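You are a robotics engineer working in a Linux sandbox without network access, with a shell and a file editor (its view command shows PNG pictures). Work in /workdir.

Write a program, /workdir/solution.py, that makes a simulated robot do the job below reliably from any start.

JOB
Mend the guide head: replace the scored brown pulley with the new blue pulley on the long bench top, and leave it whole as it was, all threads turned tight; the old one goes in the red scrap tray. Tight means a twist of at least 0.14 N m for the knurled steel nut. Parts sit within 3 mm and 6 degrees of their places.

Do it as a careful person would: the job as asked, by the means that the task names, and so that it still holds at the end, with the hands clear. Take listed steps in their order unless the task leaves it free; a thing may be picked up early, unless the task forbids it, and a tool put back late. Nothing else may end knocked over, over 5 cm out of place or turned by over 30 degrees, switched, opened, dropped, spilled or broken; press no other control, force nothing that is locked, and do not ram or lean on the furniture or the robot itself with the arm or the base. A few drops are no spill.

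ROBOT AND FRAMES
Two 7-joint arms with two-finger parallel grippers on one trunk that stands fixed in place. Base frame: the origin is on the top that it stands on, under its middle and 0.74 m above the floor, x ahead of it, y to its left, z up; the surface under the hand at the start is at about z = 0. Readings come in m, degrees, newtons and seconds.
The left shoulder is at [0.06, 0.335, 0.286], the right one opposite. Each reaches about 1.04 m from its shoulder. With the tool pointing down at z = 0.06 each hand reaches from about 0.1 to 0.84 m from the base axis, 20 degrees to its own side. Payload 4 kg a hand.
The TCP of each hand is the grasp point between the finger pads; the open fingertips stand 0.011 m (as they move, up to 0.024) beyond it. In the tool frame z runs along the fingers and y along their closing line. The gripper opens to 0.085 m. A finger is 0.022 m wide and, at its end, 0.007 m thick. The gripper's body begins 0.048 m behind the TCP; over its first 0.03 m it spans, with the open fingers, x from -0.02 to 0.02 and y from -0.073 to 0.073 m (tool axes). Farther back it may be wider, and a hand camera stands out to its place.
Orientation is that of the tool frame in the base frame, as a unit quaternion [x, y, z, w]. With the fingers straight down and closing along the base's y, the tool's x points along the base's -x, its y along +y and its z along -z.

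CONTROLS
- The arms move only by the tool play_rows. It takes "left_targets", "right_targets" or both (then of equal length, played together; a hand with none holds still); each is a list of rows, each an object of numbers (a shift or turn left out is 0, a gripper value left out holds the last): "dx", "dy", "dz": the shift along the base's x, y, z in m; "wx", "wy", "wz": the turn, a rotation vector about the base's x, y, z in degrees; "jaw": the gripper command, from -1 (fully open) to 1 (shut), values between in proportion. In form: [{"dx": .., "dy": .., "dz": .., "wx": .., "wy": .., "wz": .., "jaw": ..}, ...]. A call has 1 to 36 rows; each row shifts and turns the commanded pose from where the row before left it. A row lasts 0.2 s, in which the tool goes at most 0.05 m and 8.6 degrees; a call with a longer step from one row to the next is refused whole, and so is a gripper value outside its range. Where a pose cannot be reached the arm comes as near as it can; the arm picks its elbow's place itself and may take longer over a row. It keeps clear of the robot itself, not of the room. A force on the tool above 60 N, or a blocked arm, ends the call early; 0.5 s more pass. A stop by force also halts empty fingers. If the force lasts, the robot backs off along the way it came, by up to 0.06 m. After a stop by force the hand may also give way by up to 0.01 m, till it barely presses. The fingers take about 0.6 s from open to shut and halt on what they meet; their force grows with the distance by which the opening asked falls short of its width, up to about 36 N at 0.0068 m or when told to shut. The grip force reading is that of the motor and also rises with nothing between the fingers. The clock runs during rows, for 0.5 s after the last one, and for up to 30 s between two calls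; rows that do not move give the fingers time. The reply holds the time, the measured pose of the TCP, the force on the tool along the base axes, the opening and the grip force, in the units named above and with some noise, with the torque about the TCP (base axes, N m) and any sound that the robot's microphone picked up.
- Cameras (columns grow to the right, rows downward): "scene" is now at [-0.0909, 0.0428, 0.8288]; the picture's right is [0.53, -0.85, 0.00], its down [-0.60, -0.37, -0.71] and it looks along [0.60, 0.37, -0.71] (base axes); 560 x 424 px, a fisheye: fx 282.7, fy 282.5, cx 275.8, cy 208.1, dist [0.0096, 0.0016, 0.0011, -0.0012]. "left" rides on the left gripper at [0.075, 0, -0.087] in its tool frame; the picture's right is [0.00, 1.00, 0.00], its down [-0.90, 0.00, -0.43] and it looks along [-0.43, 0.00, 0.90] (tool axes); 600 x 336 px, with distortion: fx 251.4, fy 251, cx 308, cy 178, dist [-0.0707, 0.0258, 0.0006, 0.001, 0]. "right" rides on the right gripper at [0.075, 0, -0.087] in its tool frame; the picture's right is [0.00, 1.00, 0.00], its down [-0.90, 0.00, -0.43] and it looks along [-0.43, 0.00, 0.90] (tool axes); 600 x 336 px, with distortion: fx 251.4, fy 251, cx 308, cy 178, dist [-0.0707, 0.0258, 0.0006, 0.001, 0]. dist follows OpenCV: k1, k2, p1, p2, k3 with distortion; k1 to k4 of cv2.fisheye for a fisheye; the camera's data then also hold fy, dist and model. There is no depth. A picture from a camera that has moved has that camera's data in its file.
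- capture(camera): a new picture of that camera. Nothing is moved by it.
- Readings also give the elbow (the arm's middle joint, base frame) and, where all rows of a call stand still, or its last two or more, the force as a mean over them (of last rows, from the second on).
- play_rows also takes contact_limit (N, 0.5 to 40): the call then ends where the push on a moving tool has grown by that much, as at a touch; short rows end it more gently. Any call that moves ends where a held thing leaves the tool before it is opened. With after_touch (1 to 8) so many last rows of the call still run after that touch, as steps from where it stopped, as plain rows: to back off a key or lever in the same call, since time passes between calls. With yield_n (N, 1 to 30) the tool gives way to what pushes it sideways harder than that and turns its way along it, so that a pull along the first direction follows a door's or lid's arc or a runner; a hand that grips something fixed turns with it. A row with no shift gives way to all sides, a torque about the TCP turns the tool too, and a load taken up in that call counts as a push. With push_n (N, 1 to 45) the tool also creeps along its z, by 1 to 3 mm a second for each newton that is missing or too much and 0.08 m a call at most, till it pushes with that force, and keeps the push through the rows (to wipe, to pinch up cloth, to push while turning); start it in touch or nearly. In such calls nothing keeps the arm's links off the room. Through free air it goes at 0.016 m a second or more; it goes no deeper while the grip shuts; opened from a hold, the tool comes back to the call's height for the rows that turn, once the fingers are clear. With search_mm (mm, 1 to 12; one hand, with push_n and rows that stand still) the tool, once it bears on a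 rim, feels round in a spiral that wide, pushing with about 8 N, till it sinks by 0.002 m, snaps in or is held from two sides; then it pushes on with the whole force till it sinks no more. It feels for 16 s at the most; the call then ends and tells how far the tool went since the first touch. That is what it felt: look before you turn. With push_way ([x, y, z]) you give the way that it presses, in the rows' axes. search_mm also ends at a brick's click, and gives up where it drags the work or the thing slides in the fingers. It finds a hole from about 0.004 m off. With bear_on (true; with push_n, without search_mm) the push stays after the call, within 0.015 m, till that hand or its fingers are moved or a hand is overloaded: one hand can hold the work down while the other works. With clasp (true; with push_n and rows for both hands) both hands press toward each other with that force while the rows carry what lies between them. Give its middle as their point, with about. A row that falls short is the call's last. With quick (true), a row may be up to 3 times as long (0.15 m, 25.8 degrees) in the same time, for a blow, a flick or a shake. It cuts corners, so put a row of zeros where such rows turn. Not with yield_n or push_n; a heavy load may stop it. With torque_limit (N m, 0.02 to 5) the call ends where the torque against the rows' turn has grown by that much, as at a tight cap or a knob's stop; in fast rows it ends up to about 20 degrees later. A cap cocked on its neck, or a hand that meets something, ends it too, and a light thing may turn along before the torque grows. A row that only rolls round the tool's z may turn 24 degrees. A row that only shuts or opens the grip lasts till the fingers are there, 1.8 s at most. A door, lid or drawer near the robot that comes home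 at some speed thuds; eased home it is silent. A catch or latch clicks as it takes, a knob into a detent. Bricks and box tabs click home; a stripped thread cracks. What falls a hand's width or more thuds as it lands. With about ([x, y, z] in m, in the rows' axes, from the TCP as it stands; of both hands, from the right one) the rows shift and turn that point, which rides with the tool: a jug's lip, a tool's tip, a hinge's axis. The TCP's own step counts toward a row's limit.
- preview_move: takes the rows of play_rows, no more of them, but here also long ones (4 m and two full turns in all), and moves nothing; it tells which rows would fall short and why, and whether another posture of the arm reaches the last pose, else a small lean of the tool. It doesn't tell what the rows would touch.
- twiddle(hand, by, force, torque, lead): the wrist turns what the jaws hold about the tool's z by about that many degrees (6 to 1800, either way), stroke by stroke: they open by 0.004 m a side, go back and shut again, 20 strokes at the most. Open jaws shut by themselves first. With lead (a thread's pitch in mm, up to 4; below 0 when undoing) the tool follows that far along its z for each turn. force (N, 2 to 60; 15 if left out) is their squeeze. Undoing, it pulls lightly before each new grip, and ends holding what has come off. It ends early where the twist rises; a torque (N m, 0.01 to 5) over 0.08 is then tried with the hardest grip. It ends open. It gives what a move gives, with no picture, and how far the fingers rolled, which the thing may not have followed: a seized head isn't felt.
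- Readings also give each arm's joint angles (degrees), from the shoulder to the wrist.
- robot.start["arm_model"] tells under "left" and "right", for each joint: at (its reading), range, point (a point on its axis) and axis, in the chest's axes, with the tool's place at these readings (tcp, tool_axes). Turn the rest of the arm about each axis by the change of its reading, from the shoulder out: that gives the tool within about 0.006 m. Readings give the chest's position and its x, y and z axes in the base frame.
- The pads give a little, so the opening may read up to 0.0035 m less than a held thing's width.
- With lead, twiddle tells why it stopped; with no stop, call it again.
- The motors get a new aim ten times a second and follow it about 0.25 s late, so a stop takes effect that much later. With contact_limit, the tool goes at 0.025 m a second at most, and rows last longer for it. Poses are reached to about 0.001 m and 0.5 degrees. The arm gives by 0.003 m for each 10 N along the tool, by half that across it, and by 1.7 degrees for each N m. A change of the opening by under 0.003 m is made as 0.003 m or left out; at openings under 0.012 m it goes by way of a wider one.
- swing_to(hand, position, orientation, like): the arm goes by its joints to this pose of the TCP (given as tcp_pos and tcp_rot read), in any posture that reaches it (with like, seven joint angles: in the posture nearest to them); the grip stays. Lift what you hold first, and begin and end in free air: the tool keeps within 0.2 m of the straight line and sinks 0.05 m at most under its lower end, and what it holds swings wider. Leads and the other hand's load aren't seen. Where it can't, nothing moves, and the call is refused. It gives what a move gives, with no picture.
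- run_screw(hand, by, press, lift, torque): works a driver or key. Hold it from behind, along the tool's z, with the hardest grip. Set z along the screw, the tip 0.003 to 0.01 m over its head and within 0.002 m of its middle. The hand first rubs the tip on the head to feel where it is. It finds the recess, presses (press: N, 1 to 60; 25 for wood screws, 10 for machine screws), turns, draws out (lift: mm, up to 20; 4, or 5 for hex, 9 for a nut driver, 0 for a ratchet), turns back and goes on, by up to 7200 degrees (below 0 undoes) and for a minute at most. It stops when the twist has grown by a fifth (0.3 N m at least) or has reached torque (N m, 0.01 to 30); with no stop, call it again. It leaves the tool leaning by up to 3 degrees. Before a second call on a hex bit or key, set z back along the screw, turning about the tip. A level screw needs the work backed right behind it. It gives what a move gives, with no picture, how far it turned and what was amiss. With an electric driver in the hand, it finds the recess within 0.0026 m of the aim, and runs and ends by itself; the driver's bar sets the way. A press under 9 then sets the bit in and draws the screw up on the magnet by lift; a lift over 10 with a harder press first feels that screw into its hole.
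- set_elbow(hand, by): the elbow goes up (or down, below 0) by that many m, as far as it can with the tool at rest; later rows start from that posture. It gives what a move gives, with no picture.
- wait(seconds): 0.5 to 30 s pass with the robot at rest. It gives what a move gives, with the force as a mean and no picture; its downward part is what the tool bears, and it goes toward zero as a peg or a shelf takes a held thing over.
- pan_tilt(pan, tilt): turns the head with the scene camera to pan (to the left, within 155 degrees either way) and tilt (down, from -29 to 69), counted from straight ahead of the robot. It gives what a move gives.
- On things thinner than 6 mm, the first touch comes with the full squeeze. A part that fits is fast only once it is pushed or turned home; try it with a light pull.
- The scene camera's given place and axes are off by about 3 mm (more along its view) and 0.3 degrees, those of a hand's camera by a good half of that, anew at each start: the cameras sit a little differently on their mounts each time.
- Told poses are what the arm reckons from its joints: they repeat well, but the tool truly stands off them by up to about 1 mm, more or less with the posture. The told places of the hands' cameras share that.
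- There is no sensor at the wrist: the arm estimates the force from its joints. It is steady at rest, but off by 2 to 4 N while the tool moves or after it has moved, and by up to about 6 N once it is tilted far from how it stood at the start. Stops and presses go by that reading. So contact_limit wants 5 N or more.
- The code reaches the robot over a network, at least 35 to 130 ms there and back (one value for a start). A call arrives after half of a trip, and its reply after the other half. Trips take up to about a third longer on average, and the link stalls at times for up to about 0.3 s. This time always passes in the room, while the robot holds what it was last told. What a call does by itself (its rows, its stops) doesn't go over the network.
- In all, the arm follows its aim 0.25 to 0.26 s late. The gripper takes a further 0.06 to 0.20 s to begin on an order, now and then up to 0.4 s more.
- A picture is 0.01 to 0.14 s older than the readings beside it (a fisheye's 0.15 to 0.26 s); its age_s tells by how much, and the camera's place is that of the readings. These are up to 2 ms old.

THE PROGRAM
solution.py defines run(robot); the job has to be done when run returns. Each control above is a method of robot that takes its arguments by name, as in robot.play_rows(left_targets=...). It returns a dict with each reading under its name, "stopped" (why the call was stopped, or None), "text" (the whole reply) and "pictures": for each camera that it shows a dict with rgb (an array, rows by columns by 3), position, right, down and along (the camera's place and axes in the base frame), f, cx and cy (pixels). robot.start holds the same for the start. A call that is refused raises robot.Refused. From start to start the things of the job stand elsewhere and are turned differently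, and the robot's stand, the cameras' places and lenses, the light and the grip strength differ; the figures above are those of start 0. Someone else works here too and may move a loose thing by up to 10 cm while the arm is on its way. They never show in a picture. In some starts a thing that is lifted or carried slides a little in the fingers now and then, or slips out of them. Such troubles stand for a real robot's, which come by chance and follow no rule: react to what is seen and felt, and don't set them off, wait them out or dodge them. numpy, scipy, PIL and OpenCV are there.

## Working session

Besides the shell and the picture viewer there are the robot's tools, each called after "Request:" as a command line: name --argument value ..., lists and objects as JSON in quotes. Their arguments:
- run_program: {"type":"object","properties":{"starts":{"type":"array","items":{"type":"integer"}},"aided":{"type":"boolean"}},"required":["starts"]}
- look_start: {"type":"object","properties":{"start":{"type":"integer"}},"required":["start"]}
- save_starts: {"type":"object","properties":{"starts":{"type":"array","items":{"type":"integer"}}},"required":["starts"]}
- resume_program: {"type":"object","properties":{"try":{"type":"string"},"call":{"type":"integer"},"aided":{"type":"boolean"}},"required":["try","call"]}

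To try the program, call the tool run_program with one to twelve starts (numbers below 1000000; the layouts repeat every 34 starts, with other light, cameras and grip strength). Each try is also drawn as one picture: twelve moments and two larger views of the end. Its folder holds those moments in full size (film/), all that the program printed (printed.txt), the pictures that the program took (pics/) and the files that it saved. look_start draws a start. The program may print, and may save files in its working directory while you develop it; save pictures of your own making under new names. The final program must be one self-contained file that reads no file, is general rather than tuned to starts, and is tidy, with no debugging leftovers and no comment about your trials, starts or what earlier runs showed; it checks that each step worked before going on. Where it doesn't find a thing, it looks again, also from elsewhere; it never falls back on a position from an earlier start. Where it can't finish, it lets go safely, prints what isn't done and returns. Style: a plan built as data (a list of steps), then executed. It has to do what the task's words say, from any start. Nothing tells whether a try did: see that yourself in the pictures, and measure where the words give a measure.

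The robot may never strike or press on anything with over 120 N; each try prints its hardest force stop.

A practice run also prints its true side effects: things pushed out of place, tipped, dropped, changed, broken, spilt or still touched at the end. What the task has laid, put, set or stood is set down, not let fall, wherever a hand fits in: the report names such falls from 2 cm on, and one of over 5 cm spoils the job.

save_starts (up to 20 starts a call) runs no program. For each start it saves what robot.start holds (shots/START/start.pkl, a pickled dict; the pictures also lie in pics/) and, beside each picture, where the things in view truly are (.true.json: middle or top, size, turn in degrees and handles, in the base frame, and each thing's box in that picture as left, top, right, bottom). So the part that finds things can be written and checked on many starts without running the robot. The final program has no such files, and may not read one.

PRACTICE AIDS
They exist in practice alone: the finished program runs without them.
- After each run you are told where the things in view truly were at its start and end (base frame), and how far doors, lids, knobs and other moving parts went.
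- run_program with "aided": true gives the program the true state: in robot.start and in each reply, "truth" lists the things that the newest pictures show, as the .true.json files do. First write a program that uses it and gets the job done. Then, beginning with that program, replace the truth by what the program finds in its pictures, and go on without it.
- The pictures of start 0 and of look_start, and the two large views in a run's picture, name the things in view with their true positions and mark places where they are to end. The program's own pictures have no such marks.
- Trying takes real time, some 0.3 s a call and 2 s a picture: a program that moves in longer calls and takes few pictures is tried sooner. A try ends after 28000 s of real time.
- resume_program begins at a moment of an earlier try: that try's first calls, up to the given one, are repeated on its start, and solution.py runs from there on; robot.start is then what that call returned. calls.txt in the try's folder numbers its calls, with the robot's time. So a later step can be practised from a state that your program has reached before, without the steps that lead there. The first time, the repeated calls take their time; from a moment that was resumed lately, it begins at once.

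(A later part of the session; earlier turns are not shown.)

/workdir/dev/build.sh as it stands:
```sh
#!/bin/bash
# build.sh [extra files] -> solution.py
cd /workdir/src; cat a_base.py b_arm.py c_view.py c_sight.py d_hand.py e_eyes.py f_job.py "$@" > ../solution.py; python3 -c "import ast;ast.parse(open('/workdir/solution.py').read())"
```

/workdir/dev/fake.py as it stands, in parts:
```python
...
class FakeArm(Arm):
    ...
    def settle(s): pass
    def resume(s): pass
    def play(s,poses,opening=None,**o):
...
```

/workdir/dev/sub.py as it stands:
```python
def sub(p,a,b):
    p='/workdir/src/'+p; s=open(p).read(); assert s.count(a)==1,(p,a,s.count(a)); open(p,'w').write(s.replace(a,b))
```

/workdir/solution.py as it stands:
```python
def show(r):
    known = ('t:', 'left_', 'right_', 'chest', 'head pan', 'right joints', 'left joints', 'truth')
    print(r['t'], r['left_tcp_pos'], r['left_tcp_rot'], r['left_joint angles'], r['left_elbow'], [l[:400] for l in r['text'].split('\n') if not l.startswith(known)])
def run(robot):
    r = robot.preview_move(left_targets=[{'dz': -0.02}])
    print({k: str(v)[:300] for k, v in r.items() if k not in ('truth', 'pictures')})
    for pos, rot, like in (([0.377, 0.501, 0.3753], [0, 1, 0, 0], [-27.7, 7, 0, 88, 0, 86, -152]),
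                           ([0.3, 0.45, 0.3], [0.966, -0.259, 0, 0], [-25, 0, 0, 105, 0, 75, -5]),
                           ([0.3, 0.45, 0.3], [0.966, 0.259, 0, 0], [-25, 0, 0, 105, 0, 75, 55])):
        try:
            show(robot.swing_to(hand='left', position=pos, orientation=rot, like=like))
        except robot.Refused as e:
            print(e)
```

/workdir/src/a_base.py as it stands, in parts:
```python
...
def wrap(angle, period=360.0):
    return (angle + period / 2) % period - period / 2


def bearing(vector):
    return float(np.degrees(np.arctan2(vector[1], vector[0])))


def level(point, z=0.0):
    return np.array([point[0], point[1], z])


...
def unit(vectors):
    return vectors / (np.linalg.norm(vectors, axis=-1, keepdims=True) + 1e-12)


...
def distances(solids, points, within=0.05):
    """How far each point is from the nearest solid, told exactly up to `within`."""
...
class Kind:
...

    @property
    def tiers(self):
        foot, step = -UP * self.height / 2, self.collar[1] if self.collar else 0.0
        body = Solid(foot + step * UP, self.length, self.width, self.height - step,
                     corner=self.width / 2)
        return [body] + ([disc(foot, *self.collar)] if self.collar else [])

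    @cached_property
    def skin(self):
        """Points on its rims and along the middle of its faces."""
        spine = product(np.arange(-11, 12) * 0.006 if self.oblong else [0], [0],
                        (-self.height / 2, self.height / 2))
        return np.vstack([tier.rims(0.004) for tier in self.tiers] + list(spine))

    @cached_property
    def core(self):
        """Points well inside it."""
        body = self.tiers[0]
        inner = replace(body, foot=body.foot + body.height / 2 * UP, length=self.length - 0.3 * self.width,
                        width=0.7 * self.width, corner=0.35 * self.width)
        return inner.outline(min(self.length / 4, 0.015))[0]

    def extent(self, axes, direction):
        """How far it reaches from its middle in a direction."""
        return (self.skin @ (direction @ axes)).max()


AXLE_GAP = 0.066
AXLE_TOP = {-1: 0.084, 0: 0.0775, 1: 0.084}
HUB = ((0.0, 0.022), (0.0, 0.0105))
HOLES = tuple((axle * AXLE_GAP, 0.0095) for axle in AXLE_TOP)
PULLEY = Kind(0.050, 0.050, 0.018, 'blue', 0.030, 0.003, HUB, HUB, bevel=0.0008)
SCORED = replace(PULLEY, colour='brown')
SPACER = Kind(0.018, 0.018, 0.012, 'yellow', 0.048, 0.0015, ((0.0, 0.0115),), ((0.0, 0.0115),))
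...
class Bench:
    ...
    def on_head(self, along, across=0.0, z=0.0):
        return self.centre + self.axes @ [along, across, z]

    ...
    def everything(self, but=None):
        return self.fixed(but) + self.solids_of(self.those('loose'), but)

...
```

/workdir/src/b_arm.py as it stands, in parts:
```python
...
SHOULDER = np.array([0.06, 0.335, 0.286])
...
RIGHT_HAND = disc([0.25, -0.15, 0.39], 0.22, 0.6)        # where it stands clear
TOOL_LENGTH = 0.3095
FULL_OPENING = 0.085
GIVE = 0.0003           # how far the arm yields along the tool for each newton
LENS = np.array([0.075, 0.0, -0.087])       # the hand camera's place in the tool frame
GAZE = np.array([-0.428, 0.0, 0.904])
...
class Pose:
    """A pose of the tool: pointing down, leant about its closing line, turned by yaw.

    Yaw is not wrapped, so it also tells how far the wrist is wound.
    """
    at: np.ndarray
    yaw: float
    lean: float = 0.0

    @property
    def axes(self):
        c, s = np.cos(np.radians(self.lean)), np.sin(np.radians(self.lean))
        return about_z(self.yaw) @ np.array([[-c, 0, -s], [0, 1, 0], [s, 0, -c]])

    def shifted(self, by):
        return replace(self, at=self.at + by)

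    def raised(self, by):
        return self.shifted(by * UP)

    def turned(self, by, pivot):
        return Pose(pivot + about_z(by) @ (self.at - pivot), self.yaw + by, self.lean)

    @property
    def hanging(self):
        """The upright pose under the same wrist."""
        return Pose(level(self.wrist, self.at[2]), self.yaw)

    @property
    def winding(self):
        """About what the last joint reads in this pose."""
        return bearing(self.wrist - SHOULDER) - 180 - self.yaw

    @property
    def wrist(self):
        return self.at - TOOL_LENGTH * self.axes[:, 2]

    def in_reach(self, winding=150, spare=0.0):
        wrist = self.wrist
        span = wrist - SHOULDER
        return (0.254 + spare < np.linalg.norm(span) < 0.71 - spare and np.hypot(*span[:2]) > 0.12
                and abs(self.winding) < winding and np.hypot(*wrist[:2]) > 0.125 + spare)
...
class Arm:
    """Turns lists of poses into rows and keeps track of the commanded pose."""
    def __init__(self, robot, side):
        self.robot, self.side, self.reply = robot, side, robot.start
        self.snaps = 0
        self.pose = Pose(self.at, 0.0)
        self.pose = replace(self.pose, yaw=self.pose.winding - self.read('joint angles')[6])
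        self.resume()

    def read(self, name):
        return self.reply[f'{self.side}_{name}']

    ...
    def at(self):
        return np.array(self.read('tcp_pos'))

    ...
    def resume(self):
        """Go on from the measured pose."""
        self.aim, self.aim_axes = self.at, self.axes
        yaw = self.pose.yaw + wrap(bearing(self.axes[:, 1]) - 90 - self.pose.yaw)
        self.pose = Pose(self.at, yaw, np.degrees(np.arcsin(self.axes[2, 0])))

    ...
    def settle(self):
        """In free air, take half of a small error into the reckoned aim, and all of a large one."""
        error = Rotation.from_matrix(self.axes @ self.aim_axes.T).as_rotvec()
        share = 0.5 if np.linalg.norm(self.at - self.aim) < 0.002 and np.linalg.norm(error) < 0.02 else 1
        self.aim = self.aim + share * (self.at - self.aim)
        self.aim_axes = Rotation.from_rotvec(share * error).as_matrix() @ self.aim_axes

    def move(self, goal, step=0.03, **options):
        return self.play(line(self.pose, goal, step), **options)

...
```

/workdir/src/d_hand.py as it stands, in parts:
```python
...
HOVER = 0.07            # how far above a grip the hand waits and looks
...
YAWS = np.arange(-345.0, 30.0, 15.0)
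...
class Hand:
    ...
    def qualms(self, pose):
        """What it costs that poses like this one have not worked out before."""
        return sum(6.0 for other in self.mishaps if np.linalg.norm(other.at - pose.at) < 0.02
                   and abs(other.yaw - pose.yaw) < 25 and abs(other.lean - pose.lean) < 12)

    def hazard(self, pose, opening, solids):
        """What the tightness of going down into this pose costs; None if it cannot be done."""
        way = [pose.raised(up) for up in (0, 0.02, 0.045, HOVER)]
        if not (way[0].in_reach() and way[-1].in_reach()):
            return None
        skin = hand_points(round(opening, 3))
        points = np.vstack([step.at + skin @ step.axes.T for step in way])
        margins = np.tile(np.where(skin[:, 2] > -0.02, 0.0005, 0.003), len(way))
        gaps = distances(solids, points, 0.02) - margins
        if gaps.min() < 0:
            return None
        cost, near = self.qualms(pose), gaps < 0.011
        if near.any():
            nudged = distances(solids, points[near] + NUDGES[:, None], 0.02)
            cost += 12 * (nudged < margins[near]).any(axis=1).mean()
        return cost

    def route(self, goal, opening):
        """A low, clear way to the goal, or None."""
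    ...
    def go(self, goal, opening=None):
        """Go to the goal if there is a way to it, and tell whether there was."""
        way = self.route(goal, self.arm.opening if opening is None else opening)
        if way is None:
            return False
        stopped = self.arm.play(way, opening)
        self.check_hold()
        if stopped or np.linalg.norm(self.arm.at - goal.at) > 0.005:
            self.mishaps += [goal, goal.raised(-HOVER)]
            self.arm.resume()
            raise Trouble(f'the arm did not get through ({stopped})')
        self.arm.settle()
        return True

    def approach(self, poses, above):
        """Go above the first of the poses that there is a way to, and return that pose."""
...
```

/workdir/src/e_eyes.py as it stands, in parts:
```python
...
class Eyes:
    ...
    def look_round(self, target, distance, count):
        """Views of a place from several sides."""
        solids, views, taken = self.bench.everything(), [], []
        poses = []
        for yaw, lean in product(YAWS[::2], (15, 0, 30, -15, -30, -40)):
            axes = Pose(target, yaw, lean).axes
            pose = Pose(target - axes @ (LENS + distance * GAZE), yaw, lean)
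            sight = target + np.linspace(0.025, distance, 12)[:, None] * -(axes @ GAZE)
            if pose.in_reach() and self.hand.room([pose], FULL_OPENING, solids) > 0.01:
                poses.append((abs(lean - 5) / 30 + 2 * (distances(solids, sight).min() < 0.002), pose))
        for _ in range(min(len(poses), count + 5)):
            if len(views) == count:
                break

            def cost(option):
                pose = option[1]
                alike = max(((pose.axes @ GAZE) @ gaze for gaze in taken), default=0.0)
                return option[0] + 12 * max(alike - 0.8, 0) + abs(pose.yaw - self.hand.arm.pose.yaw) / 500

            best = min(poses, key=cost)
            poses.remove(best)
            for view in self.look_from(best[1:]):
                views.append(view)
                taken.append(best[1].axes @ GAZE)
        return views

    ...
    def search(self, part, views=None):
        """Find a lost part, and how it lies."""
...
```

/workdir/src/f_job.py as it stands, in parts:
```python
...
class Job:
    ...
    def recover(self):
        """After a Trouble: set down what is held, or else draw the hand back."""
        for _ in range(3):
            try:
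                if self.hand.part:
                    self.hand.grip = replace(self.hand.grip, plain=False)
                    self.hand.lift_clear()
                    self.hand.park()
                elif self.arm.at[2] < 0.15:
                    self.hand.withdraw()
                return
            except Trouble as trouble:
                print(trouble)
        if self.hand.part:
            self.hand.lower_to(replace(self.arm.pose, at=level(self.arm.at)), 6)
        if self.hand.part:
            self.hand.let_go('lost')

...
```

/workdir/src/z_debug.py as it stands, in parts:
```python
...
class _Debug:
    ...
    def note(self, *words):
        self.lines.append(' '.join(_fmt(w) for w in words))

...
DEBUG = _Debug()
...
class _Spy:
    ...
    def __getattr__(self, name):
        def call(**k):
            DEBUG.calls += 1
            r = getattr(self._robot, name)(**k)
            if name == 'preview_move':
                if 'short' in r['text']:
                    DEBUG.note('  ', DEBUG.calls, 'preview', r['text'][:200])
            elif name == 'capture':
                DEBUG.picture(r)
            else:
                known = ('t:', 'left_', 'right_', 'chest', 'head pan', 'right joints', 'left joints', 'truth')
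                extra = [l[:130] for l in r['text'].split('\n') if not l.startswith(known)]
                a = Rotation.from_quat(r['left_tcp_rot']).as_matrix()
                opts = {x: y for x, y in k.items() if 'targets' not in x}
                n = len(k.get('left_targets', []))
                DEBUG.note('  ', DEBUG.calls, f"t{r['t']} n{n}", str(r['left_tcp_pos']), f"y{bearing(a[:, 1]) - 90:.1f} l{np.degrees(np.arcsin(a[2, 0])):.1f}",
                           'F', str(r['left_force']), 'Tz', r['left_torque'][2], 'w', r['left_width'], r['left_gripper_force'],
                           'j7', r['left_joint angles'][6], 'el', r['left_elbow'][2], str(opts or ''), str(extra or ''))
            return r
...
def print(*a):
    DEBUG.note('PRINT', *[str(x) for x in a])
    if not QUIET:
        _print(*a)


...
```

```bash
cd /workdir && python3 - <<'E'
exec(open('/workdir/dev/sub.py').read())
sub('b_arm.py',"TOOL_LENGTH = 0.3095\n","UPPER_ARM, FOREARM, TOOL_LENGTH = 0.4207, 0.3144, 0.3095\n")
sub('b_arm.py','''    @property
    def axes(self):
        c, s = np.cos''','''    @cached_property
    def axes(self):
        c, s = np.cos''')
sub('b_arm.py','''    @property
    def wrist(self):
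        return self.at - TOOL_LENGTH * self.axes[:, 2]

    def in_reach(self, winding=150, spare=0.0):
        wrist = self.wrist
        span = wrist - SHOULDER
        return (0.254 + spare < np.linalg.norm(span) < 0.71 - spare and np.hypot(*span[:2]) > 0.12
                and abs(self.winding) < winding and np.hypot(*wrist[:2]) > 0.125 + spare)
''','''    @cached_property
    def wrist(self):
        return self.at - TOOL_LENGTH * self.axes[:, 2]

    @property
    def elbow(self):
        """The highest place that the elbow can have in this pose."""
        span = np.linalg.norm(self.wrist - SHOULDER)
        way, along = (self.wrist - SHOULDER) / span, (UPPER_ARM ** 2 - FOREARM ** 2 + span ** 2) / (2 * span)
        return SHOULDER + along * way + np.sqrt(max(UPPER_ARM ** 2 - along ** 2, 0)) * unit(UP - way[2] * way)

    @property
    def strain(self):
        """What it costs that the forearm comes near the trunk."""
        return 30 * max(0.25 - np.hypot(*self.elbow[:2]), 0.25 - np.hypot(*self.wrist[:2]), 0)

    def in_reach(self, winding=150, spare=0.0):
        """Whether the arm gets here with its elbow up and its wrist far from flipping over."""
        span = self.wrist - SHOULDER
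        if not (0.254 + spare < np.linalg.norm(span) < 0.71 - spare and np.hypot(*span[:2]) > 0.12
                and np.hypot(*self.wrist[:2]) > 0.125 + spare):
            return False
        x, y, z = (self.wrist - self.elbow) @ self.axes / FOREARM
        twist = wrap(bearing([x, -y]) - self.winding)
        return -0.4 < z < 0.975 and abs(twist) < 80 and abs(self.winding + twist) < winding
''')
sub('b_arm.py','''        self.snaps = 0
        self.pose = Pose(self.at, 0.0)
        self.pose = replace(self.pose, yaw=self.pose.winding - self.read('joint angles')[6])
        self.resume()
''','''        self.snaps = 0
        self.home = Pose(self.at, Pose(self.at, 0.0).winding - self.read('joint angles')[6])
        self.pose = self.home
        self.resume()
''')
sub('b_arm.py','''        error = Rotation.from_matrix(self.axes @ self.aim_axes.T).as_rotvec()
        share = 0.5 if np.linalg.norm(self.at - self.aim) < 0.002 and np.linalg.norm(error) < 0.02 else 1
''','''        error = Rotation.from_matrix(self.axes @ self.aim_axes.T).as_rotvec()
        if np.linalg.norm(self.at - self.aim) > 0.008:
            return self.resume()
        share = 0.5 if np.linalg.norm(self.at - self.aim) < 0.002 and np.linalg.norm(error) < 0.02 else 1
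''')
sub('b_arm.py','''    def move(self, goal''','''    @property
    def sag(self):
        return self.pose.elbow[2] - self.read('elbow')[2]

    @property
    def tangled(self):
        """Whether the shoulder or the wrist has flipped over."""
        joints = self.read('joint angles')
        swung = joints[0] + bearing(self.pose.wrist - SHOULDER)
        return self.sag > 0.2 or abs(swung) > 130 or abs(joints[4]) > 130 or joints[5] < 0

    def raise_elbow(self):
        if self.sag > 0.08:
            self.reply = self.robot.set_elbow(hand=self.side, by=round(min(self.sag - 0.01, 0.4), 3))
            self.settle()

    def swing_home(self):
        start, side = self.robot.start, self.side
        self.reply = self.robot.swing_to(hand=side, position=start[f'{side}_tcp_pos'],
                                         orientation=start[f'{side}_tcp_rot'],
                                         like=start[f'{side}_joint angles'])
        self.pose = self.home
        self.resume()

    def move(self, goal''')
sub('d_hand.py','''        cost, near = self.qualms(pose), gaps < 0.011''','''        cost, near = self.qualms(pose) + pose.strain, gaps < 0.011''')
sub('d_hand.py','''        way = self.route(goal, self.arm.opening if opening is None else opening)
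''','''        self.arm.raise_elbow()
        if self.arm.tangled and not self.part:
            self.arm.move(self.arm.pose.raised(max(0.33 - self.arm.at[2], 0.0)), 0.02)
            self.arm.swing_home()
        way = self.route(goal, self.arm.opening if opening is None else opening)
''')
sub('d_hand.py','''        self.arm.settle()
        return True
''','''        self.arm.settle()
        self.arm.raise_elbow()
        return True
''')
sub('e_eyes.py','''                poses.append((abs(lean - 5) / 30 + 2 * (distances(solids, sight).min() < 0.002), pose))''',
'''                hidden = distances(solids, sight).min() < 0.002
                poses.append((abs(lean - 5) / 30 + 2 * hidden + pose.strain, pose))''')
sub('f_job.py','''            except Trouble as trouble:
                print(trouble)
        if self.hand.part:''','''            except (Trouble, self.robot.Refused) as trouble:
                print(trouble)
        if self.hand.part:''')
sub('z_debug.py',"""'j7', r['left_joint angles'][6], 'el', r['left_elbow'][2],""","""'j', str([round(x) for x in r['left_joint angles']]), 'el', r['left_elbow'][2], f"sag{Pose(np.array(r['left_tcp_pos']), bearing(a[:, 1]) - 90, np.degrees(np.arcsin(a[2, 0]))).elbow[2] - r['left_elbow'][2]:.2f}", '' if name == 'play_rows' else name,""")
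sub('z_debug.py',"r['text'][:200])","r['text'].split('(', 1)[-1][:60])")
E
sed -i 's/    def resume(s): pass/    def resume(s): pass\n    def raise_elbow(s): pass\n    tangled=False/' dev/fake.py
(python3 dev/t_plan.py $(seq 0 2 33) > dev/o1.txt &  python3 dev/t_plan.py $(seq 1 2 33) > dev/o2.txt; wait); sort -n dev/o1.txt dev/o2.txt | cut -c1-260
```

```text
0 4s rows1018 views3 cap@0.06,-0.08 far nu@0.08,0.10 near n@-0.12,-0.10 bridge@0.14,0.14 spacer@0.04,-0.14 [new pulley y-210 l-5 True] [near nut y-135 l-5 True] near n@-0.06,-0.10 [near nut y-135 l-5 True] near n@-0.04,-0.10 [far nut y-135 l-5 True] far nu@0.0
1 4s rows693 views3 cap@0.00,-0.08 far nu@0.08,0.10 near n@-0.08,-0.10 bridge@0.14,0.14 spacer@0.06,-0.10 [new pulley y-225 l-30 True] new pu@-0.16,-0.12 [new pulley y-135 l-5 True] [near nut y-135 l-5 True] near n@-0.08,-0.10 [near nut y-135 l-5 True] near n@
2 7s rows1486 views3 cap@0.08,0.08 far nu@0.16,0.08 near n@0.12,0.14 bridge@0.20,0.16 spacer@-0.02,-0.08 [new pulley y-210 l-35 True] new pu@-0.28,-0.10 [new pulley y-165 l-5 True] [spacer y-90 l5 True] [cap y-105 l-5 True] cap@0.08,0.08 [cap y-105 l-5 True] c
3 5s rows695 views3 cap@-0.02,-0.08 far nu@0.08,0.10 near n@-0.10,-0.10 bridge@0.14,0.14 spacer@0.12,-0.08 [new pulley y-105 l-35 True] new pu@-0.26,-0.10 [new pulley y-180 l-5 True] [near nut y-135 l-5 True] near n@-0.10,-0.10 [near nut y-135 l-5 True] near n
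4 5s rows1198 views3 cap@0.00,-0.08 far nu@0.16,0.08 near n@0.12,0.16 bridge@0.24,0.12 spacer@0.18,-0.14 [new pulley y-135 l-5 True]
5 5s rows1248 views3 cap@0.00,-0.08 far nu@0.08,-0.10 near n@0.16,-0.08 bridge@0.20,0.06 spacer@-0.18,-0.12 [new pulley y-225 l-30 True] new pu@-0.26,-0.10 [new pulley y-180 l-5 True] [spacer y-150 l-5 True]
6 4s rows666 views3 cap@0.00,-0.08 far nu@0.08,0.10 near n@-0.08,-0.10 bridge@0.14,0.14 spacer@0.06,-0.10 [new pulley y-150 l-15 True] new pu@-0.16,-0.12 [new pulley y-135 l-5 True] [near nut y-135 l-5 True] near n@-0.08,-0.10 [near nut y-135 l-5 True] near n@
7 4s rows966 views3 cap@0.00,-0.08 far nu@0.04,0.10 near n@0.08,-0.10 bridge@0.12,0.12 spacer@0.14,-0.14 [new pulley y-60 l5 True] [far nut y-135 l-5 True] far nu@0.04,0.10 [far nut y-135 l-5 True] far nu@0.04,0.10 [far nut y-135 l-5 True] far nu@0.04,0.10 [fa
8 4s rows656 views3 cap@0.00,-0.08 far nu@0.08,0.10 near n@-0.08,-0.10 bridge@0.14,0.14 spacer@-0.18,-0.12 [spacer y-120 l5 True] [near nut y-135 l-5 True] near n@-0.08,-0.10 [near nut y-135 l-5 True] near n@-0.08,-0.10 [near nut y-135 l-5 True] near n@-0.08,-
9 9s rows814 views3 cap@0.04,0.08 far nu@0.12,0.10 near n@0.04,0.16 bridge@0.16,0.16 spacer@0.20,-0.14 [new pulley y-225 l-30 True] new pu@0.28,0.16 [near nut y-135 l-5 True] near n@0.04,0.16 [near nut y-135 l-5 True] near n@0.04,0.16 [near nut y-135 l-5 True]
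10 3s rows1315 views3 cap@-0.04,-0.12 far nu@0.10,0.10 [near nut y-230 l-10 True] near n@-0.12,-0.14 bridge@0.14,0.16 [spacer y-135 l-5 True] spacer@0.12,-0.08 [old pulley y-135 l-5 True] [new pulley y-210 l-5 True] [spacer y-135 l-5 True] [near nut y-135 l-10
11 3s rows635 views3 cap@0.00,-0.08 far nu@0.08,-0.10 near n@-0.08,-0.10 bridge@0.14,0.16 spacer@0.10,0.08 [new pulley y-135 l-10 True] [spacer y-150 l-5 True] [near nut y-135 l-5 True] near n@-0.08,-0.10 [near nut y-135 l-5 True] near n@-0.08,-0.10 [near nut 
12 5s rows1322 views3 cap@0.08,0.08 far nu@0.16,0.08 near n@0.12,0.14 bridge@0.20,0.16 spacer@0.06,-0.08 [cap y-105 l-5 True] cap@0.08,0.08 [cap y-105 l-5 True] cap@0.08,0.08 [cap y-105 l-5 True] cap@0.08,0.08 [cap y-105 l-5 True] cap@0.08,0.08 [cap y-105 l-5 
13 4s rows693 views3 cap@0.00,-0.08 far nu@0.08,0.10 near n@-0.08,-0.10 bridge@0.14,0.14 spacer@0.14,-0.08 [new pulley y-210 l-25 True] new pu@-0.16,-0.12 [new pulley y-135 l-5 True] [near nut y-135 l-5 True] near n@-0.08,-0.10 [near nut y-135 l-5 True] near n
14 4s rows693 views3 cap@0.00,-0.08 far nu@0.08,0.10 near n@-0.08,-0.10 bridge@0.14,0.14 spacer@0.06,-0.10 [new pulley y-195 l-30 True] new pu@0.14,-0.12 [near nut y-135 l-5 True] near n@-0.08,-0.10 [near nut y-135 l-5 True] near n@-0.08,-0.10 [near nut y-135 
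15 5s rows732 views3 cap@0.04,0.08 far nu@0.12,0.10 near n@0.04,0.16 bridge@0.16,0.16 spacer@0.02,-0.08 [new pulley y-195 l-30 True] new pu@-0.22,-0.16 [new pulley y-105 l5 True] [near nut y-135 l-5 True] near n@0.04,0.16 [near nut y-135 l-5 True] near n@0.04,
16 5s rows1327 views3 cap@0.08,0.08 far nu@0.10,-0.10 near n@-0.08,-0.10 bridge@0.10,0.16 spacer@0.16,0.08 [bridge y-135 l-5 True] [near nut y-135 l-5 True] near n@-0.06,-0.10 [near nut y-135 l-5 True] near n@-0.04,-0.10 [cap y-105 l-5 True] cap@0.08,0.08 [cap
17 4s rows702 views3 cap@0.00,-0.08 far nu@0.04,0.10 near n@-0.08,-0.10 bridge@0.12,0.12 spacer@0.06,-0.10 [new pulley y-255 l-20 True] new pu@-0.16,-0.14 [new pulley y-150 l-5 True] [near nut y-135 l-5 True] near n@-0.08,-0.10 [near nut y-135 l-5 True] near n
18 5s rows1443 views3 cap@0.04,-0.08 far nu@0.10,0.10 [near nut y-230 l-10 True] near n@0.14,-0.10 bridge@0.14,0.16 [spacer y-135 l-5 True] spacer@0.24,0.06 [old pulley y-135 l-5 True] [new pulley y-240 l-20 True] new pu@-0.20,-0.16 [new pulley y-105 l5 True] 
19 4s rows973 views3 cap@0.04,-0.10 far nu@0.08,0.10 near n@0.12,-0.10 bridge@0.14,0.14 spacer@0.20,-0.14 [new pulley y-225 l-5 True] [far nut y-135 l-5 True] far nu@0.08,0.10 [far nut y-135 l-5 True] far nu@0.08,0.10 [far nut y-135 l-5 True] far nu@0.08,0.10 
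20 4s rows701 views3 cap@0.00,-0.08 far nu@0.08,0.10 near n@-0.08,-0.10 bridge@0.14,0.14 spacer@0.06,-0.10 [new pulley y-255 l-15 True] new pu@-0.16,-0.12 [new pulley y-135 l-5 True] [near nut y-135 l-5 True] near n@-0.08,-0.10 [near nut y-135 l-5 True] near n
21 11s rows1191 views3 cap@0.00,-0.08 far nu@0.08,0.10 near n@-0.08,-0.10 bridge@0.14,0.14 spacer@0.06,-0.10 [new pulley y-345 l-40 True] new pu@0.24,0.16 [near nut y-135 l-5 True] near n@-0.08,-0.10 [near nut y-135 l-5 True] near n@-0.08,-0.10 [near nut y-135
22 4s rows986 views3 cap@0.00,-0.08 far nu@0.04,0.10 near n@-0.08,-0.10 bridge@0.10,-0.14 spacer@0.12,0.08 [new pulley y-210 l-20 True] new pu@-0.18,-0.10 [new pulley y-150 l-5 True] [far nut y-135 l-5 True] far nu@0.04,0.10 [far nut y-135 l-5 True] far nu@0.0
23 5s rows700 views3 cap@0.00,-0.08 far nu@0.08,0.10 near n@-0.08,-0.10 bridge@0.14,0.14 spacer@0.06,-0.10 [new pulley y-120 l-25 True] new pu@-0.18,-0.10 [new pulley y-165 l-5 True] [near nut y-135 l-5 True] near n@-0.08,-0.10 [near nut y-135 l-5 True] near n
24 4s rows638 views3 cap@-0.04,-0.08 far nu@0.04,0.10 near n@-0.12,-0.10 bridge@0.12,0.12 spacer@-0.02,-0.14 [near nut y-135 l-5 True] near n@-0.12,-0.10 [near nut y-135 l-5 True] near n@-0.12,-0.10 [near nut y-135 l-5 True] near n@-0.12,-0.10 [near nut y-135 
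25 5s rows700 views3 cap@-0.04,-0.08 far nu@0.08,0.10 near n@-0.12,-0.10 bridge@0.14,0.14 spacer@-0.20,-0.12 [new pulley y-210 l-15 True] new pu@0.24,0.16 [spacer y-150 l-5 True] [near nut y-135 l-5 True] near n@-0.12,-0.10 [near nut y-135 l-5 True] near n@-0.
26 4s rows666 views3 cap@-0.06,-0.08 far nu@0.14,0.10 near n@-0.14,-0.10 bridge@0.18,0.16 spacer@0.16,-0.12 [new pulley y-195 l-10 True] [near nut y-150 l-5 True] near n@-0.14,-0.10 [near nut y-150 l-5 True] near n@-0.14,-0.10 [near nut y-150 l-5 True] near n@
27 4s rows687 views3 cap@0.00,-0.08 far nu@0.04,0.10 near n@-0.08,-0.10 bridge@0.12,0.12 spacer@0.06,-0.10 [new pulley y-165 l-15 True] new pu@-0.16,-0.14 [new pulley y-150 l-5 True] [near nut y-135 l-5 True] near n@-0.08,-0.10 [near nut y-135 l-5 True] near n
28 5s rows914 views3 cap@0.08,0.08 far nu@0.14,-0.10 near n@-0.16,-0.12 bridge@0.10,0.16 spacer@0.00,-0.08 [new pulley y-180 l-25 True] new pu@-0.24,-0.10 [new pulley y-180 l-5 True] [bridge y-135 l-5 True] [near nut y-135 l-5 True] near n@-0.16,-0.10 [near nu
29 4s rows990 views3 cap@0.00,-0.08 far nu@0.08,0.10 near n@0.16,0.08 bridge@0.18,0.16 spacer@0.08,-0.08 [new pulley y-225 l-5 True] [far nut y-135 l-5 True] far nu@0.08,0.10 [far nut y-135 l-5 True] far nu@0.08,0.10 [far nut y-135 l-5 True] far nu@0.08,0.10 [
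30 6s rows1039 views3 cap@0.00,-0.08 far nu@0.08,0.10 near n@0.16,0.08 bridge@0.18,0.16 spacer@0.08,-0.08 [new pulley y-225 l-30 True] new pu@0.26,-0.16 [far nut y-135 l-5 True] far nu@0.08,0.10 [far nut y-135 l-5 True] far nu@0.08,0.10 [far nut y-135 l-5 True
31 3s rows1016 views3 cap@0.06,-0.08 far nu@0.08,0.10 near n@-0.12,-0.10 bridge@0.14,0.14 spacer@0.04,-0.14 [near nut y-135 l-5 True] near n@-0.06,-0.10 [near nut y-135 l-5 True] near n@-0.04,-0.10 [far nut y-135 l-5 True] far nu@0.08,0.10 [far nut y-135 l-5 T
32 4s rows717 views3 cap@-0.06,-0.08 far nu@0.08,0.10 near n@-0.14,-0.10 bridge@0.14,0.14 spacer@0.14,-0.08 [new pulley y-270 l-20 True] new pu@-0.22,-0.12 [new pulley y-150 l-5 True] [near nut y-150 l-5 True] near n@-0.14,-0.10 [near nut y-150 l-5 True] near 
33 4s rows963 views3 cap@0.00,-0.08 far nu@0.04,0.10 near n@-0.08,-0.10 bridge@0.12,0.12 spacer@0.06,-0.10 [new pulley y-135 l-20 True] new pu@-0.18,-0.10 [new pulley y-150 l-5 True] [far nut y-135 l-5 True] far nu@0.04,0.10 [far nut y-135 l-5 True] far nu@0.0
```

```bash
cd /workdir && python3 - <<'E'
exec(open('/workdir/dev/sub.py').read())
sub('b_arm.py','''        x, y, z = (self.wrist - self.elbow) @ self.axes / FOREARM
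        twist = wrap(bearing([x, -y]) - self.winding)
        return -0.4 < z < 0.975 and abs(twist) < 80 and abs(self.winding + twist) < winding
''','''        x, y, z = unit((self.wrist - self.elbow) / FOREARM + SLACK * unit(level(span))) @ self.axes
        twist = wrap(bearing([x, -y]) - self.winding)
        return z > -0.4 and abs(twist) < 75 and abs(self.winding + twist) < winding
''')
sub('b_arm.py',"FULL_OPENING = 0.085\n","FULL_OPENING = 0.085\nSLACK = 0.2\n")
E
cat > src/x_roam.py <<'E'


_raise = Arm.raise_elbow
_drop = True


def _roam(job, part):
    global SLACK
    hand, bench = job.hand, job.bench
    rng = np.random.default_rng(int(job.robot.start['pictures']['scene']['rgb'].sum()))
    for variant, (SLACK, up) in enumerate([(50.0, False), (0.2, False), (0.2, True), (0.0, True), (50.0, True)]):
        Arm.raise_elbow = _raise if up else lambda self: None
        DEBUG.note('VARIANT', variant)
        done = 0
        while done < 40:
            spot = bench.on_head(rng.uniform(-0.3, 0.25), rng.uniform(-0.15, 0.17), 0.03)
            pose = Pose(spot, float(rng.choice(YAWS)), float(rng.choice([0, 0, 15, -15, 30, -30, 45, -45])))
            if hand.hazard(pose, 0.04, bench.everything()) is None:
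                continue
            done += 1
            try:
                DEBUG.note('GO', pose, hand.go(pose.raised(HOVER), 0.04), 'tangled', bool(job.arm.tangled))
            except (Trouble, job.robot.Refused) as e:
                DEBUG.note('GO', pose, 'EXC', e)
                job.recover()
        job.arm.move(job.arm.pose.raised(max(0.33 - job.arm.at[2], 0.0)), 0.02)
        job.arm.swing_home()


PLAN = PLAN[:2] + [(_roam, 'cap', '')]
E
dev/build.sh x_roam.py z_debug.py
```

```text
(no output)
```

Request:
run_program --starts '[18,9,0,15]' --aided true

```text
start 18: the program ran to its end; ended at 1181 s after 483 calls; force stops 0; side effects: none; picture: runs/026_start18/film.png
truly, at the start (base frame, m): blue pulley middle [0.344, 0.429, 0.039], turned -135.0 degrees; brass spacer middle [0.344, 0.429, 0.054], turned -135.0 degrees; blue pulley middle [0.184, 0.243, 0.009], turned -101.0 degrees; brass spacer middle [0.297, 0.382, 0.054], turned -135.0 degrees; blue pulley middle [0.25, 0.335, 0.039], turned -135.0 degrees; brass spacer middle [0.25, 0.335, 0.054], turned -135.0 degrees; black bridge bar middle [0.297, 0.382, 0.065], turned -135.0 degrees; knurled steel nut middle [0.344, 0.429, 0.078], turned -135.0 degrees; knurled steel nut middle [0.25, 0.335, 0.078], turned -135.0 degrees; yellow axle cap middle [0.297, 0.382, 0.077], turned -135.0 degrees; scored brown pulley middle [0.297, 0.382, 0.039], turned -135.0 degrees; head scrap top [0.509, 0.537, 0.004], turned -135.0 degrees; red scrap tray middle [0.509, 0.537, 0.018], turned -135.0 degrees; leaflet middle [0.55, 0.292, 0.133], turned -145.0 degrees
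truly, at the end (base frame, m): blue pulley middle [0.344, 0.429, 0.039], turned -135.0 degrees; blue pulley middle [0.184, 0.243, 0.009], turned -101.0 degrees; blue pulley middle [0.25, 0.335, 0.039], turned -135.0 degrees; brass spacer middle [0.25, 0.335, 0.054], turned -135.0 degrees; black bridge bar middle [0.297, 0.382, 0.065], turned -135.0 degrees; knurled steel nut middle [0.344, 0.429, 0.078], turned -135.0 degrees; knurled steel nut middle [0.25, 0.335, 0.078], turned -135.0 degrees; yellow axle cap middle [0.297, 0.382, 0.077], turned -135.0 degrees; scored brown pulley middle [0.297, 0.382, 0.039], turned -135.0 degrees; head scrap top [0.509, 0.537, 0.004], turned -135.0 degrees; red scrap tray middle [0.509, 0.537, 0.018], turned -135.0 degrees; leaflet middle [0.55, 0.292, 0.133], turned -145.0 degrees

start 9: the program ran to its end; ended at 1086 s after 480 calls; force stops 0; side effects: none; picture: runs/026_start9/film.png
truly, at the start (base frame, m): blue pulley middle [0.414, 0.429, 0.039], turned -135.0 degrees; blue pulley middle [0.12, 0.252, 0.009], turned -130.0 degrees; blue pulley middle [0.321, 0.335, 0.039], turned -135.0 degrees; black bridge bar middle [0.368, 0.382, 0.065], turned -135.0 degrees; knurled steel nut middle [0.414, 0.429, 0.078], turned -135.0 degrees; knurled steel nut middle [0.321, 0.335, 0.078], turned -135.0 degrees; yellow axle cap middle [0.368, 0.382, 0.077], turned -135.0 degrees; scored brown pulley middle [0.368, 0.382, 0.039], turned -135.0 degrees; head scrap top [0.58, 0.537, 0.004], turned -135.0 degrees; leaflet middle [0.443, 0.177, 0.133], turned -117.0 degrees; red scrap tray middle [0.58, 0.537, 0.018], turned -135.0 degrees
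truly, at the end (base frame, m): blue pulley middle [0.414, 0.429, 0.039], turned -135.0 degrees; blue pulley middle [0.12, 0.252, 0.009], turned -130.0 degrees; blue pulley middle [0.321, 0.335, 0.039], turned -135.0 degrees; brass spacer middle [0.321, 0.335, 0.054], turned -135.0 degrees; black bridge bar middle [0.368, 0.382, 0.065], turned -135.0 degrees; knurled steel nut middle [0.414, 0.429, 0.078], turned -135.0 degrees; knurled steel nut middle [0.321, 0.335, 0.078], turned -135.0 degrees; yellow axle cap middle [0.368, 0.382, 0.077], turned -135.0 degrees; scored brown pulley middle [0.368, 0.382, 0.039], turned -135.0 degrees; head scrap top [0.58, 0.537, 0.004], turned -135.0 degrees; red scrap tray middle [0.58, 0.537, 0.018], turned -135.0 degrees; leaflet middle [0.443, 0.177, 0.133], turned -117.0 degrees

start 0: the program ran to its end; ended at 1132 s after 485 calls; force stops 0; side effects: none; picture: runs/026_start0/film.png
truly, at the start (base frame, m): blue pulley middle [0.379, 0.393, 0.039], turned -135.0 degrees; blue pulley middle [0.369, 0.272, 0.009], turned 59.0 degrees; blue pulley middle [0.286, 0.3, 0.039], turned -135.0 degrees; black bridge bar middle [0.332, 0.346, 0.065], turned -135.0 degrees; knurled steel nut middle [0.379, 0.393, 0.078], turned -135.0 degrees; knurled steel nut middle [0.286, 0.3, 0.078], turned -135.0 degrees; yellow axle cap middle [0.332, 0.346, 0.077], turned -135.0 degrees; scored brown pulley middle [0.332, 0.346, 0.039], turned -135.0 degrees; head scrap top [0.544, 0.502, 0.004], turned -135.0 degrees; leaflet middle [0.55, 0.148, 0.133], turned -131.0 degrees; red scrap tray middle [0.544, 0.502, 0.018], turned -135.0 degrees
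truly, at the end (base frame, m): blue pulley middle [0.379, 0.393, 0.039], turned -135.0 degrees; blue pulley middle [0.369, 0.272, 0.009], turned 59.0 degrees; blue pulley middle [0.286, 0.3, 0.039], turned -135.0 degrees; brass spacer middle [0.286, 0.3, 0.054], turned -135.0 degrees; black bridge bar middle [0.332, 0.346, 0.065], turned -135.0 degrees; knurled steel nut middle [0.379, 0.393, 0.078], turned -135.0 degrees; knurled steel nut middle [0.286, 0.3, 0.078], turned -135.0 degrees; yellow axle cap middle [0.332, 0.346, 0.077], turned -135.0 degrees; scored brown pulley middle [0.332, 0.346, 0.039], turned -135.0 degrees; head scrap top [0.544, 0.502, 0.004], turned -135.0 degrees; red scrap tray middle [0.544, 0.502, 0.018], turned -135.0 degrees

start 15: the program ran to its end; ended at 1142 s after 490 calls; force stops 0; side effects: none; picture: runs/026_start15/film.png
truly, at the start (base frame, m): blue pulley middle [0.379, 0.464, 0.039], turned -135.0 degrees; brass spacer middle [0.379, 0.464, 0.054], turned -135.0 degrees; blue pulley middle [0.152, 0.283, 0.009], turned 61.0 degrees; brass spacer middle [0.332, 0.417, 0.054], turned -135.0 degrees; blue pulley middle [0.286, 0.371, 0.039], turned -135.0 degrees; brass spacer middle [0.286, 0.371, 0.054], turned -135.0 degrees; black bridge bar middle [0.332, 0.417, 0.065], turned -135.0 degrees; knurled steel nut middle [0.379, 0.464, 0.078], turned -135.0 degrees; knurled steel nut middle [0.286, 0.371, 0.078], turned -135.0 degrees; yellow axle cap middle [0.332, 0.417, 0.077], turned -135.0 degrees; scored brown pulley middle [0.332, 0.417, 0.039], turned -135.0 degrees; head scrap top [0.544, 0.573, 0.004], turned -135.0 degrees; leaflet middle [0.564, 0.315, 0.133], turned -143.0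 degrees; red scrap tray middle [0.544, 0.573, 0.018], turned -135.0 degrees
truly, at the end (base frame, m): blue pulley middle [0.379, 0.464, 0.039], turned -135.0 degrees; blue pulley middle [0.152, 0.283, 0.009], turned 61.0 degrees; blue pulley middle [0.286, 0.371, 0.039], turned -135.0 degrees; brass spacer middle [0.286, 0.371, 0.054], turned -135.0 degrees; black bridge bar middle [0.332, 0.417, 0.065], turned -135.0 degrees; knurled steel nut middle [0.379, 0.464, 0.078], turned -135.0 degrees; knurled steel nut middle [0.286, 0.371, 0.078], turned -135.0 degrees; yellow axle cap middle [0.332, 0.417, 0.077], turned -135.0 degrees; scored brown pulley middle [0.332, 0.417, 0.039], turned -135.0 degrees; head scrap top [0.544, 0.573, 0.004], turned -135.0 degrees; leaflet middle [0.564, 0.315, 0.133], turned -143.0 degrees; red scrap tray middle [0.544, 0.573, 0.018], turned -135.0 degrees
```

```bash
cd /workdir && cat > dev/t_roam.py <<'E'
import re,glob,sys,numpy as np,collections
S=collections.defaultdict(lambda:collections.defaultdict(list))
for f in glob.glob(f'/workdir/runs/{sys.argv[1]}_*/log.txt'):
    v=None
    for l in open(f):
        if l.startswith('VARIANT'): v=l.split()[1]
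        if v is None: continue
        s=S[v]
        if l.startswith('GO'): s['go'].append(l)
        if ' preview ' in l: s['prev'].append(l)
        if 'leant' in l: s['leant'].append(l)
        if 'swing_to' in l: s['swing'].append(l)
        if 'set_elbow' in l: s['up'].append(l)
        m=re.search(r' j (\[.*?\]) el ([\d.]+) sag([-\d.]+)',l)
        if m: s['j'].append(eval(m.group(1))+[float(m.group(2)),float(m.group(3))])
        if 'out of reach' in l: s['oor'].append(l)
for v in sorted(S):
    s=S[v]; J=np.array(s['j'])
    print(v,'go',len(s['go']),'noway',sum(' False tangled' in l for l in s['go']),'exc',sum('EXC' in l for l in s['go']),'tangled',sum('tangled True' in l for l in s['go']),
      {k:len(s[k]) for k in('prev','leant','swing','up','oor')},'j6<0',(J[:,5]<0).sum(),'el min',J[:,7].min(),'sag',np.quantile(J[:,8],[.5,.9,1]).round(2))
    if len(sys.argv)>2:
        for l in s['leant']+[l for l in s['go'] if 'EXC' in l]: print('   ',l.strip()[:250])
E
python3 dev/t_roam.py 026 1; sed -n '/VARIANT 0/,/VARIANT 1/p' runs/026_start18/log.txt | grep -vE "^GO" | sed -E 's/ t[0-9.]+ n/ n/; s/ F \[.*\] Tz .* j / j /; s/([0-9]\.[0-9]{2})[0-9]+/\1/g' | head -50 | cut -c1-150
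```

```text
0 go 160 noway 0 exc 0 tangled 3 {'prev': 0, 'leant': 0, 'swing': 7, 'up': 0, 'oor': 0} j6<0 3 el min 0.4109 sag [0.01 0.08 0.18]
1 go 160 noway 0 exc 0 tangled 1 {'prev': 0, 'leant': 0, 'swing': 5, 'up': 0, 'oor': 0} j6<0 0 el min 0.3579 sag [0.01 0.08 0.23]
2 go 160 noway 0 exc 0 tangled 0 {'prev': 0, 'leant': 2, 'swing': 4, 'up': 6, 'oor': 0} j6<0 0 el min 0.336 sag [0.01 0.04 0.25]
    236 t558.4 n32 [0.4015, 0.6153, 0.1027] y-59.9 l44.8 F [2.2, 0.9, -1.6] Tz 0.14 w 0.0395 0.2 j [31, 82, 91, 106, -47, 59, -56] el 0.336 sag0.25   ['the left forearm leant on something, up to 18 N']
    237 t562.1 n0 [0.4004, 0.617, 0.1001] y-60.1 l45.1 F [1.6, 0.8, -2.0] Tz 0.15 w 0.0395 0.1 j [7, 47, 30, 105, 30, 48, -127] el 0.5689 sag0.02 set_elbow {'hand': 'left', 'by': np.float64(0.241)} ['the left forearm leant on something, up to 18 N']
3 go 160 noway 0 exc 0 tangled 0 {'prev': 0, 'leant': 0, 'swing': 4, 'up': 4, 'oor': 0} j6<0 0 el min 0.4899 sag [0.01 0.03 0.1 ]
4 go 160 noway 0 exc 0 tangled 3 {'prev': 0, 'leant': 0, 'swing': 7, 'up': 14, 'oor': 1} j6<0 6 el min 0.3809 sag [0.01 0.07 0.23]
VARIANT 0
   42 n28 [0.33, 0.60, 0.10] y-225.4 l29.9 j [-102, 52, -58, 108, 18, 46, 87] el 0.54 sag0.08   
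   44 n22 [0.30, 0.55, 0.1] y-74.8 l30.3 j [36, 51, 78, 135, -48, 28, -31] el 0.54 sag0.11   
   46 n20 [0.16, 0.15, 0.09] y-105.1 l15.1 j [102, 21, 38, 138, -6, 37, -134] el 0.67 sag0.01   
   48 n33 [0.29, 0.57, 0.09] y-239.9 l15.0 j [-68, 28, -13, 119, -11, 41, 125] el 0.65 sag0.00   
   50 n26 [0.18, 0.10, 0.10] y-135.2 l0.0 j [65, 16, 4, 137, -2, 27, -104] el 0.69 sag-0.00   
   52 n18 [0.25, 0.15, 0.10] y-255.0 l-0.2 j [19, 18, -27, 136, 18, 28, 14] el 0.68 sag0.00   
   54 n33 [0.56, 0.46, 0.14] y-60.1 l-15.0 j [-18, 36, 10, 88, -25, 58, -79] el 0.62 sag0.00   
   55 n2 [0.56, 0.46, 0.1] y-60.2 l-15.1 j [-19, 40, 9, 91, -28, 51, -76] el 0.60 sag0.00   
   57 n12 [0.35, 0.33, 0.09] y-60.2 l-15.1 j [-15, 18, 2, 137, -38, 26, -68] el 0.68 sag0.00   
   59 n27 [0.48, 0.43, 0.09] y-240.0 l30.3 j [-68, 49, -52, 109, 11, 36, 78] el 0.56 sag0.06   
   61 n10 [0.37, 0.59, 0.10] y-239.8 l0.2 j [-64, 36, -35, 108, 28, 45, 74] el 0.63 sag0.02   
   63 n28 [0.28, 0.52, 0.10] y-45.0 l15.0 j [4, 26, 41, 130, -4, 33, -97] el 0.66 sag0.01   
   65 n13 [0.31, 0.63, 0.09] y15.0 l-30.0 j [-65, 26, 5, 136, -90, 26, -39] el 0.66 sag0.00   
   67 n14 [0.31, 0.57, 0.09] y-44.9 l30.1 j [11, 40, 46, 117, 2, 42, -107] el 0.60 sag0.03   
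   69 n10 [0.32, 0.63, 0.10] y-90.2 l-0.3 j [-46, 30, 6, 111, -5, 40, -35] el 0.65 sag0.00   
   71 n19 [0.21, 0.54, 0.09] y-209.7 l30.0 j [-129, 44, -62, 134, 17, 30, 87] el 0.59 sag0.07   
   73 n16 [0.47, 0.41, 0.10] y90.0 l30.2 j [-64, 60, -63, 96, 25, 59, 89] el 0.50 sag0.10   
   75 n13 [0.30, 0.54, 0.09] y-225.0 l0.0 j [-73, 29, -42, 125, 32, 37, 54] el 0.65 sag0.02   
   77 n32 [0.35, 0.61, 0.09] y-0.1 l-0.3 j [-29, 31, 22, 111, -18, 41, -118] el 0.64 sag0.01   
   79 n32 [0.41, 0.54, 0.10] y-224.9 l15.1 j [-78, 43, -54, 110, 30, 41, 56] el 0.59 sag0.05   
   81 n32 [0.25, 0.54, 0.09] y0.2 l0.1 j [-28, 20, 24, 133, -16, 30, -116] el 0.68 sag0.00   
   83 n28 [0.37, 0.65, 0.10] y-194.9 l15.1 j [-86, 41, -46, 109, 25, 36, 45] el 0.60 sag0.04   
   85 n11 [0.36, 0.51, 0.09] y-255.0 l-0.1 j [-68, 37, -53, 118, 42, 46, 64] el 0.62 sag0.04   
   87 n33 [0.33, 0.53, 0.09] y-15.1 l-0.2 j [-28, 24, 12, 123, -9, 34, -118] el 0.67 sag0.00   
   89 n28 [0.17, 0.08, 0.1] y-210.3 l0.1 j [33, 23, -40, 134, 29, 32, -66] el 0.67 sag0.01   
   91 n29 [0.32, 0.60, 0.09] y-150.0 l14.8 j [-63, 23, -15, 129, 4, 15, 16] el 0.67 sag0.00   
   93 n30 [0.24, 0.13, 0.09] y45.3 l30.1 j [-23, 41, -55, 130, 7, 34, 100] el 0.60 sag0.05   
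   95 n16 [0.39, 0.36, 0.10] y-240.1 l-0.2 j [-25, 26, -26, 123, 19, 35, 46] el 0.66 sag0.01   
   97 n26 [0.43, 0.36, 0.10] y-60.0 l-14.8 j [-8, 26, 12, 121, -36, 36, -71] el 0.66 sag0.00   
   99 n11 [0.25, 0.41, 0.09] y-45.0 l15.0 j [18, 19, 33, 140, 5, 32, -126] el 0.68 sag0.00   
   101 n13 [0.22, 0.17, 0.10] y-105.2 l30.1 j [74, 29, 10, 127, 19, 49, -155] el 0.65 sag-0.00   
   103 n21 [0.40, 0.55, 0.09] y-60.1 l44.9 j [17, 48, 34, 106, 24, 50, -127] el 0.56 sag0.02   
   105 n25 [0.43, 0.56, 0.10] y-225.1 l-15.2 j [-46, 43, -38, 99, 44, 62, 33] el 0.59 sag0.03   
   107 n11 [0.48, 0.43, 0.10] y-269.9 l30.1 j [-67, 64, -68, 93, 31, 64, 86] el 0.47 sag0.12   
   109 n26 [0.38, 0.53, 0.1] y-90.0 l15.2 j [0, 28, 28, 122, 2, 26, -67] el 0.65 sag0.01   
   111 n10 [0.47, 0.49, 0.09] y-45.2 l-14.9 j [-19, 32, 17, 110, -36, 42, -74] el 0.64 sag0.00   
   113 n30 [0.24, 0.52, 0.10] y-255.0 l-0.2 j [-69, 20, -27, 134, 19, 30, 101] el 0.68 sag0.01   
   115 n14 [0.27, 0.59, 0.10] y-179.7 l45.3 j [-130, 54, -59, 140, -28, 3, 114] el 0.53 sag0.09   
   117 n15 [0.26, 0.47, 0.10] y-135.1 l-0.0 j [-9, 17, 33, 138, -20, 29, 14] el 0.68 sag0.00   
   119 n17 [0.36, 0.65, 0.09] y-224.9 l30.2 j [-77, 42, -16, 99, -22, 53, 124] el 0.6 sag0.01   
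   121 n33 [0.28, 0.22, 0.09] y-134.9 l-9.9 j [30, 18, 20, 136, -25, 35, -34] el 0.68 sag0.00   
   122 n8 [0.16, 0.10, 0.10] y-135.1 l-45.1 j [17, 35, 4, 140, -56, 50, -5] el 0.63 sag-0.00   
   123 n12 [0.16, 0.11, 0.32] y-135.1 l-44.7 j [20, -1, 6, 121, -37, 88, -48] el 0.70 sag-0.00   
   124 n0 [0.40, 0.56, 0.30] y0.0 l-0.0 j [-14, 16, 28, 89, -8, 77, -136] el 0.68 sag0.00 swing_to {'hand': 'left', 'position': [0.40, 0.56, 0.30], 'o
VARIANT 1
```

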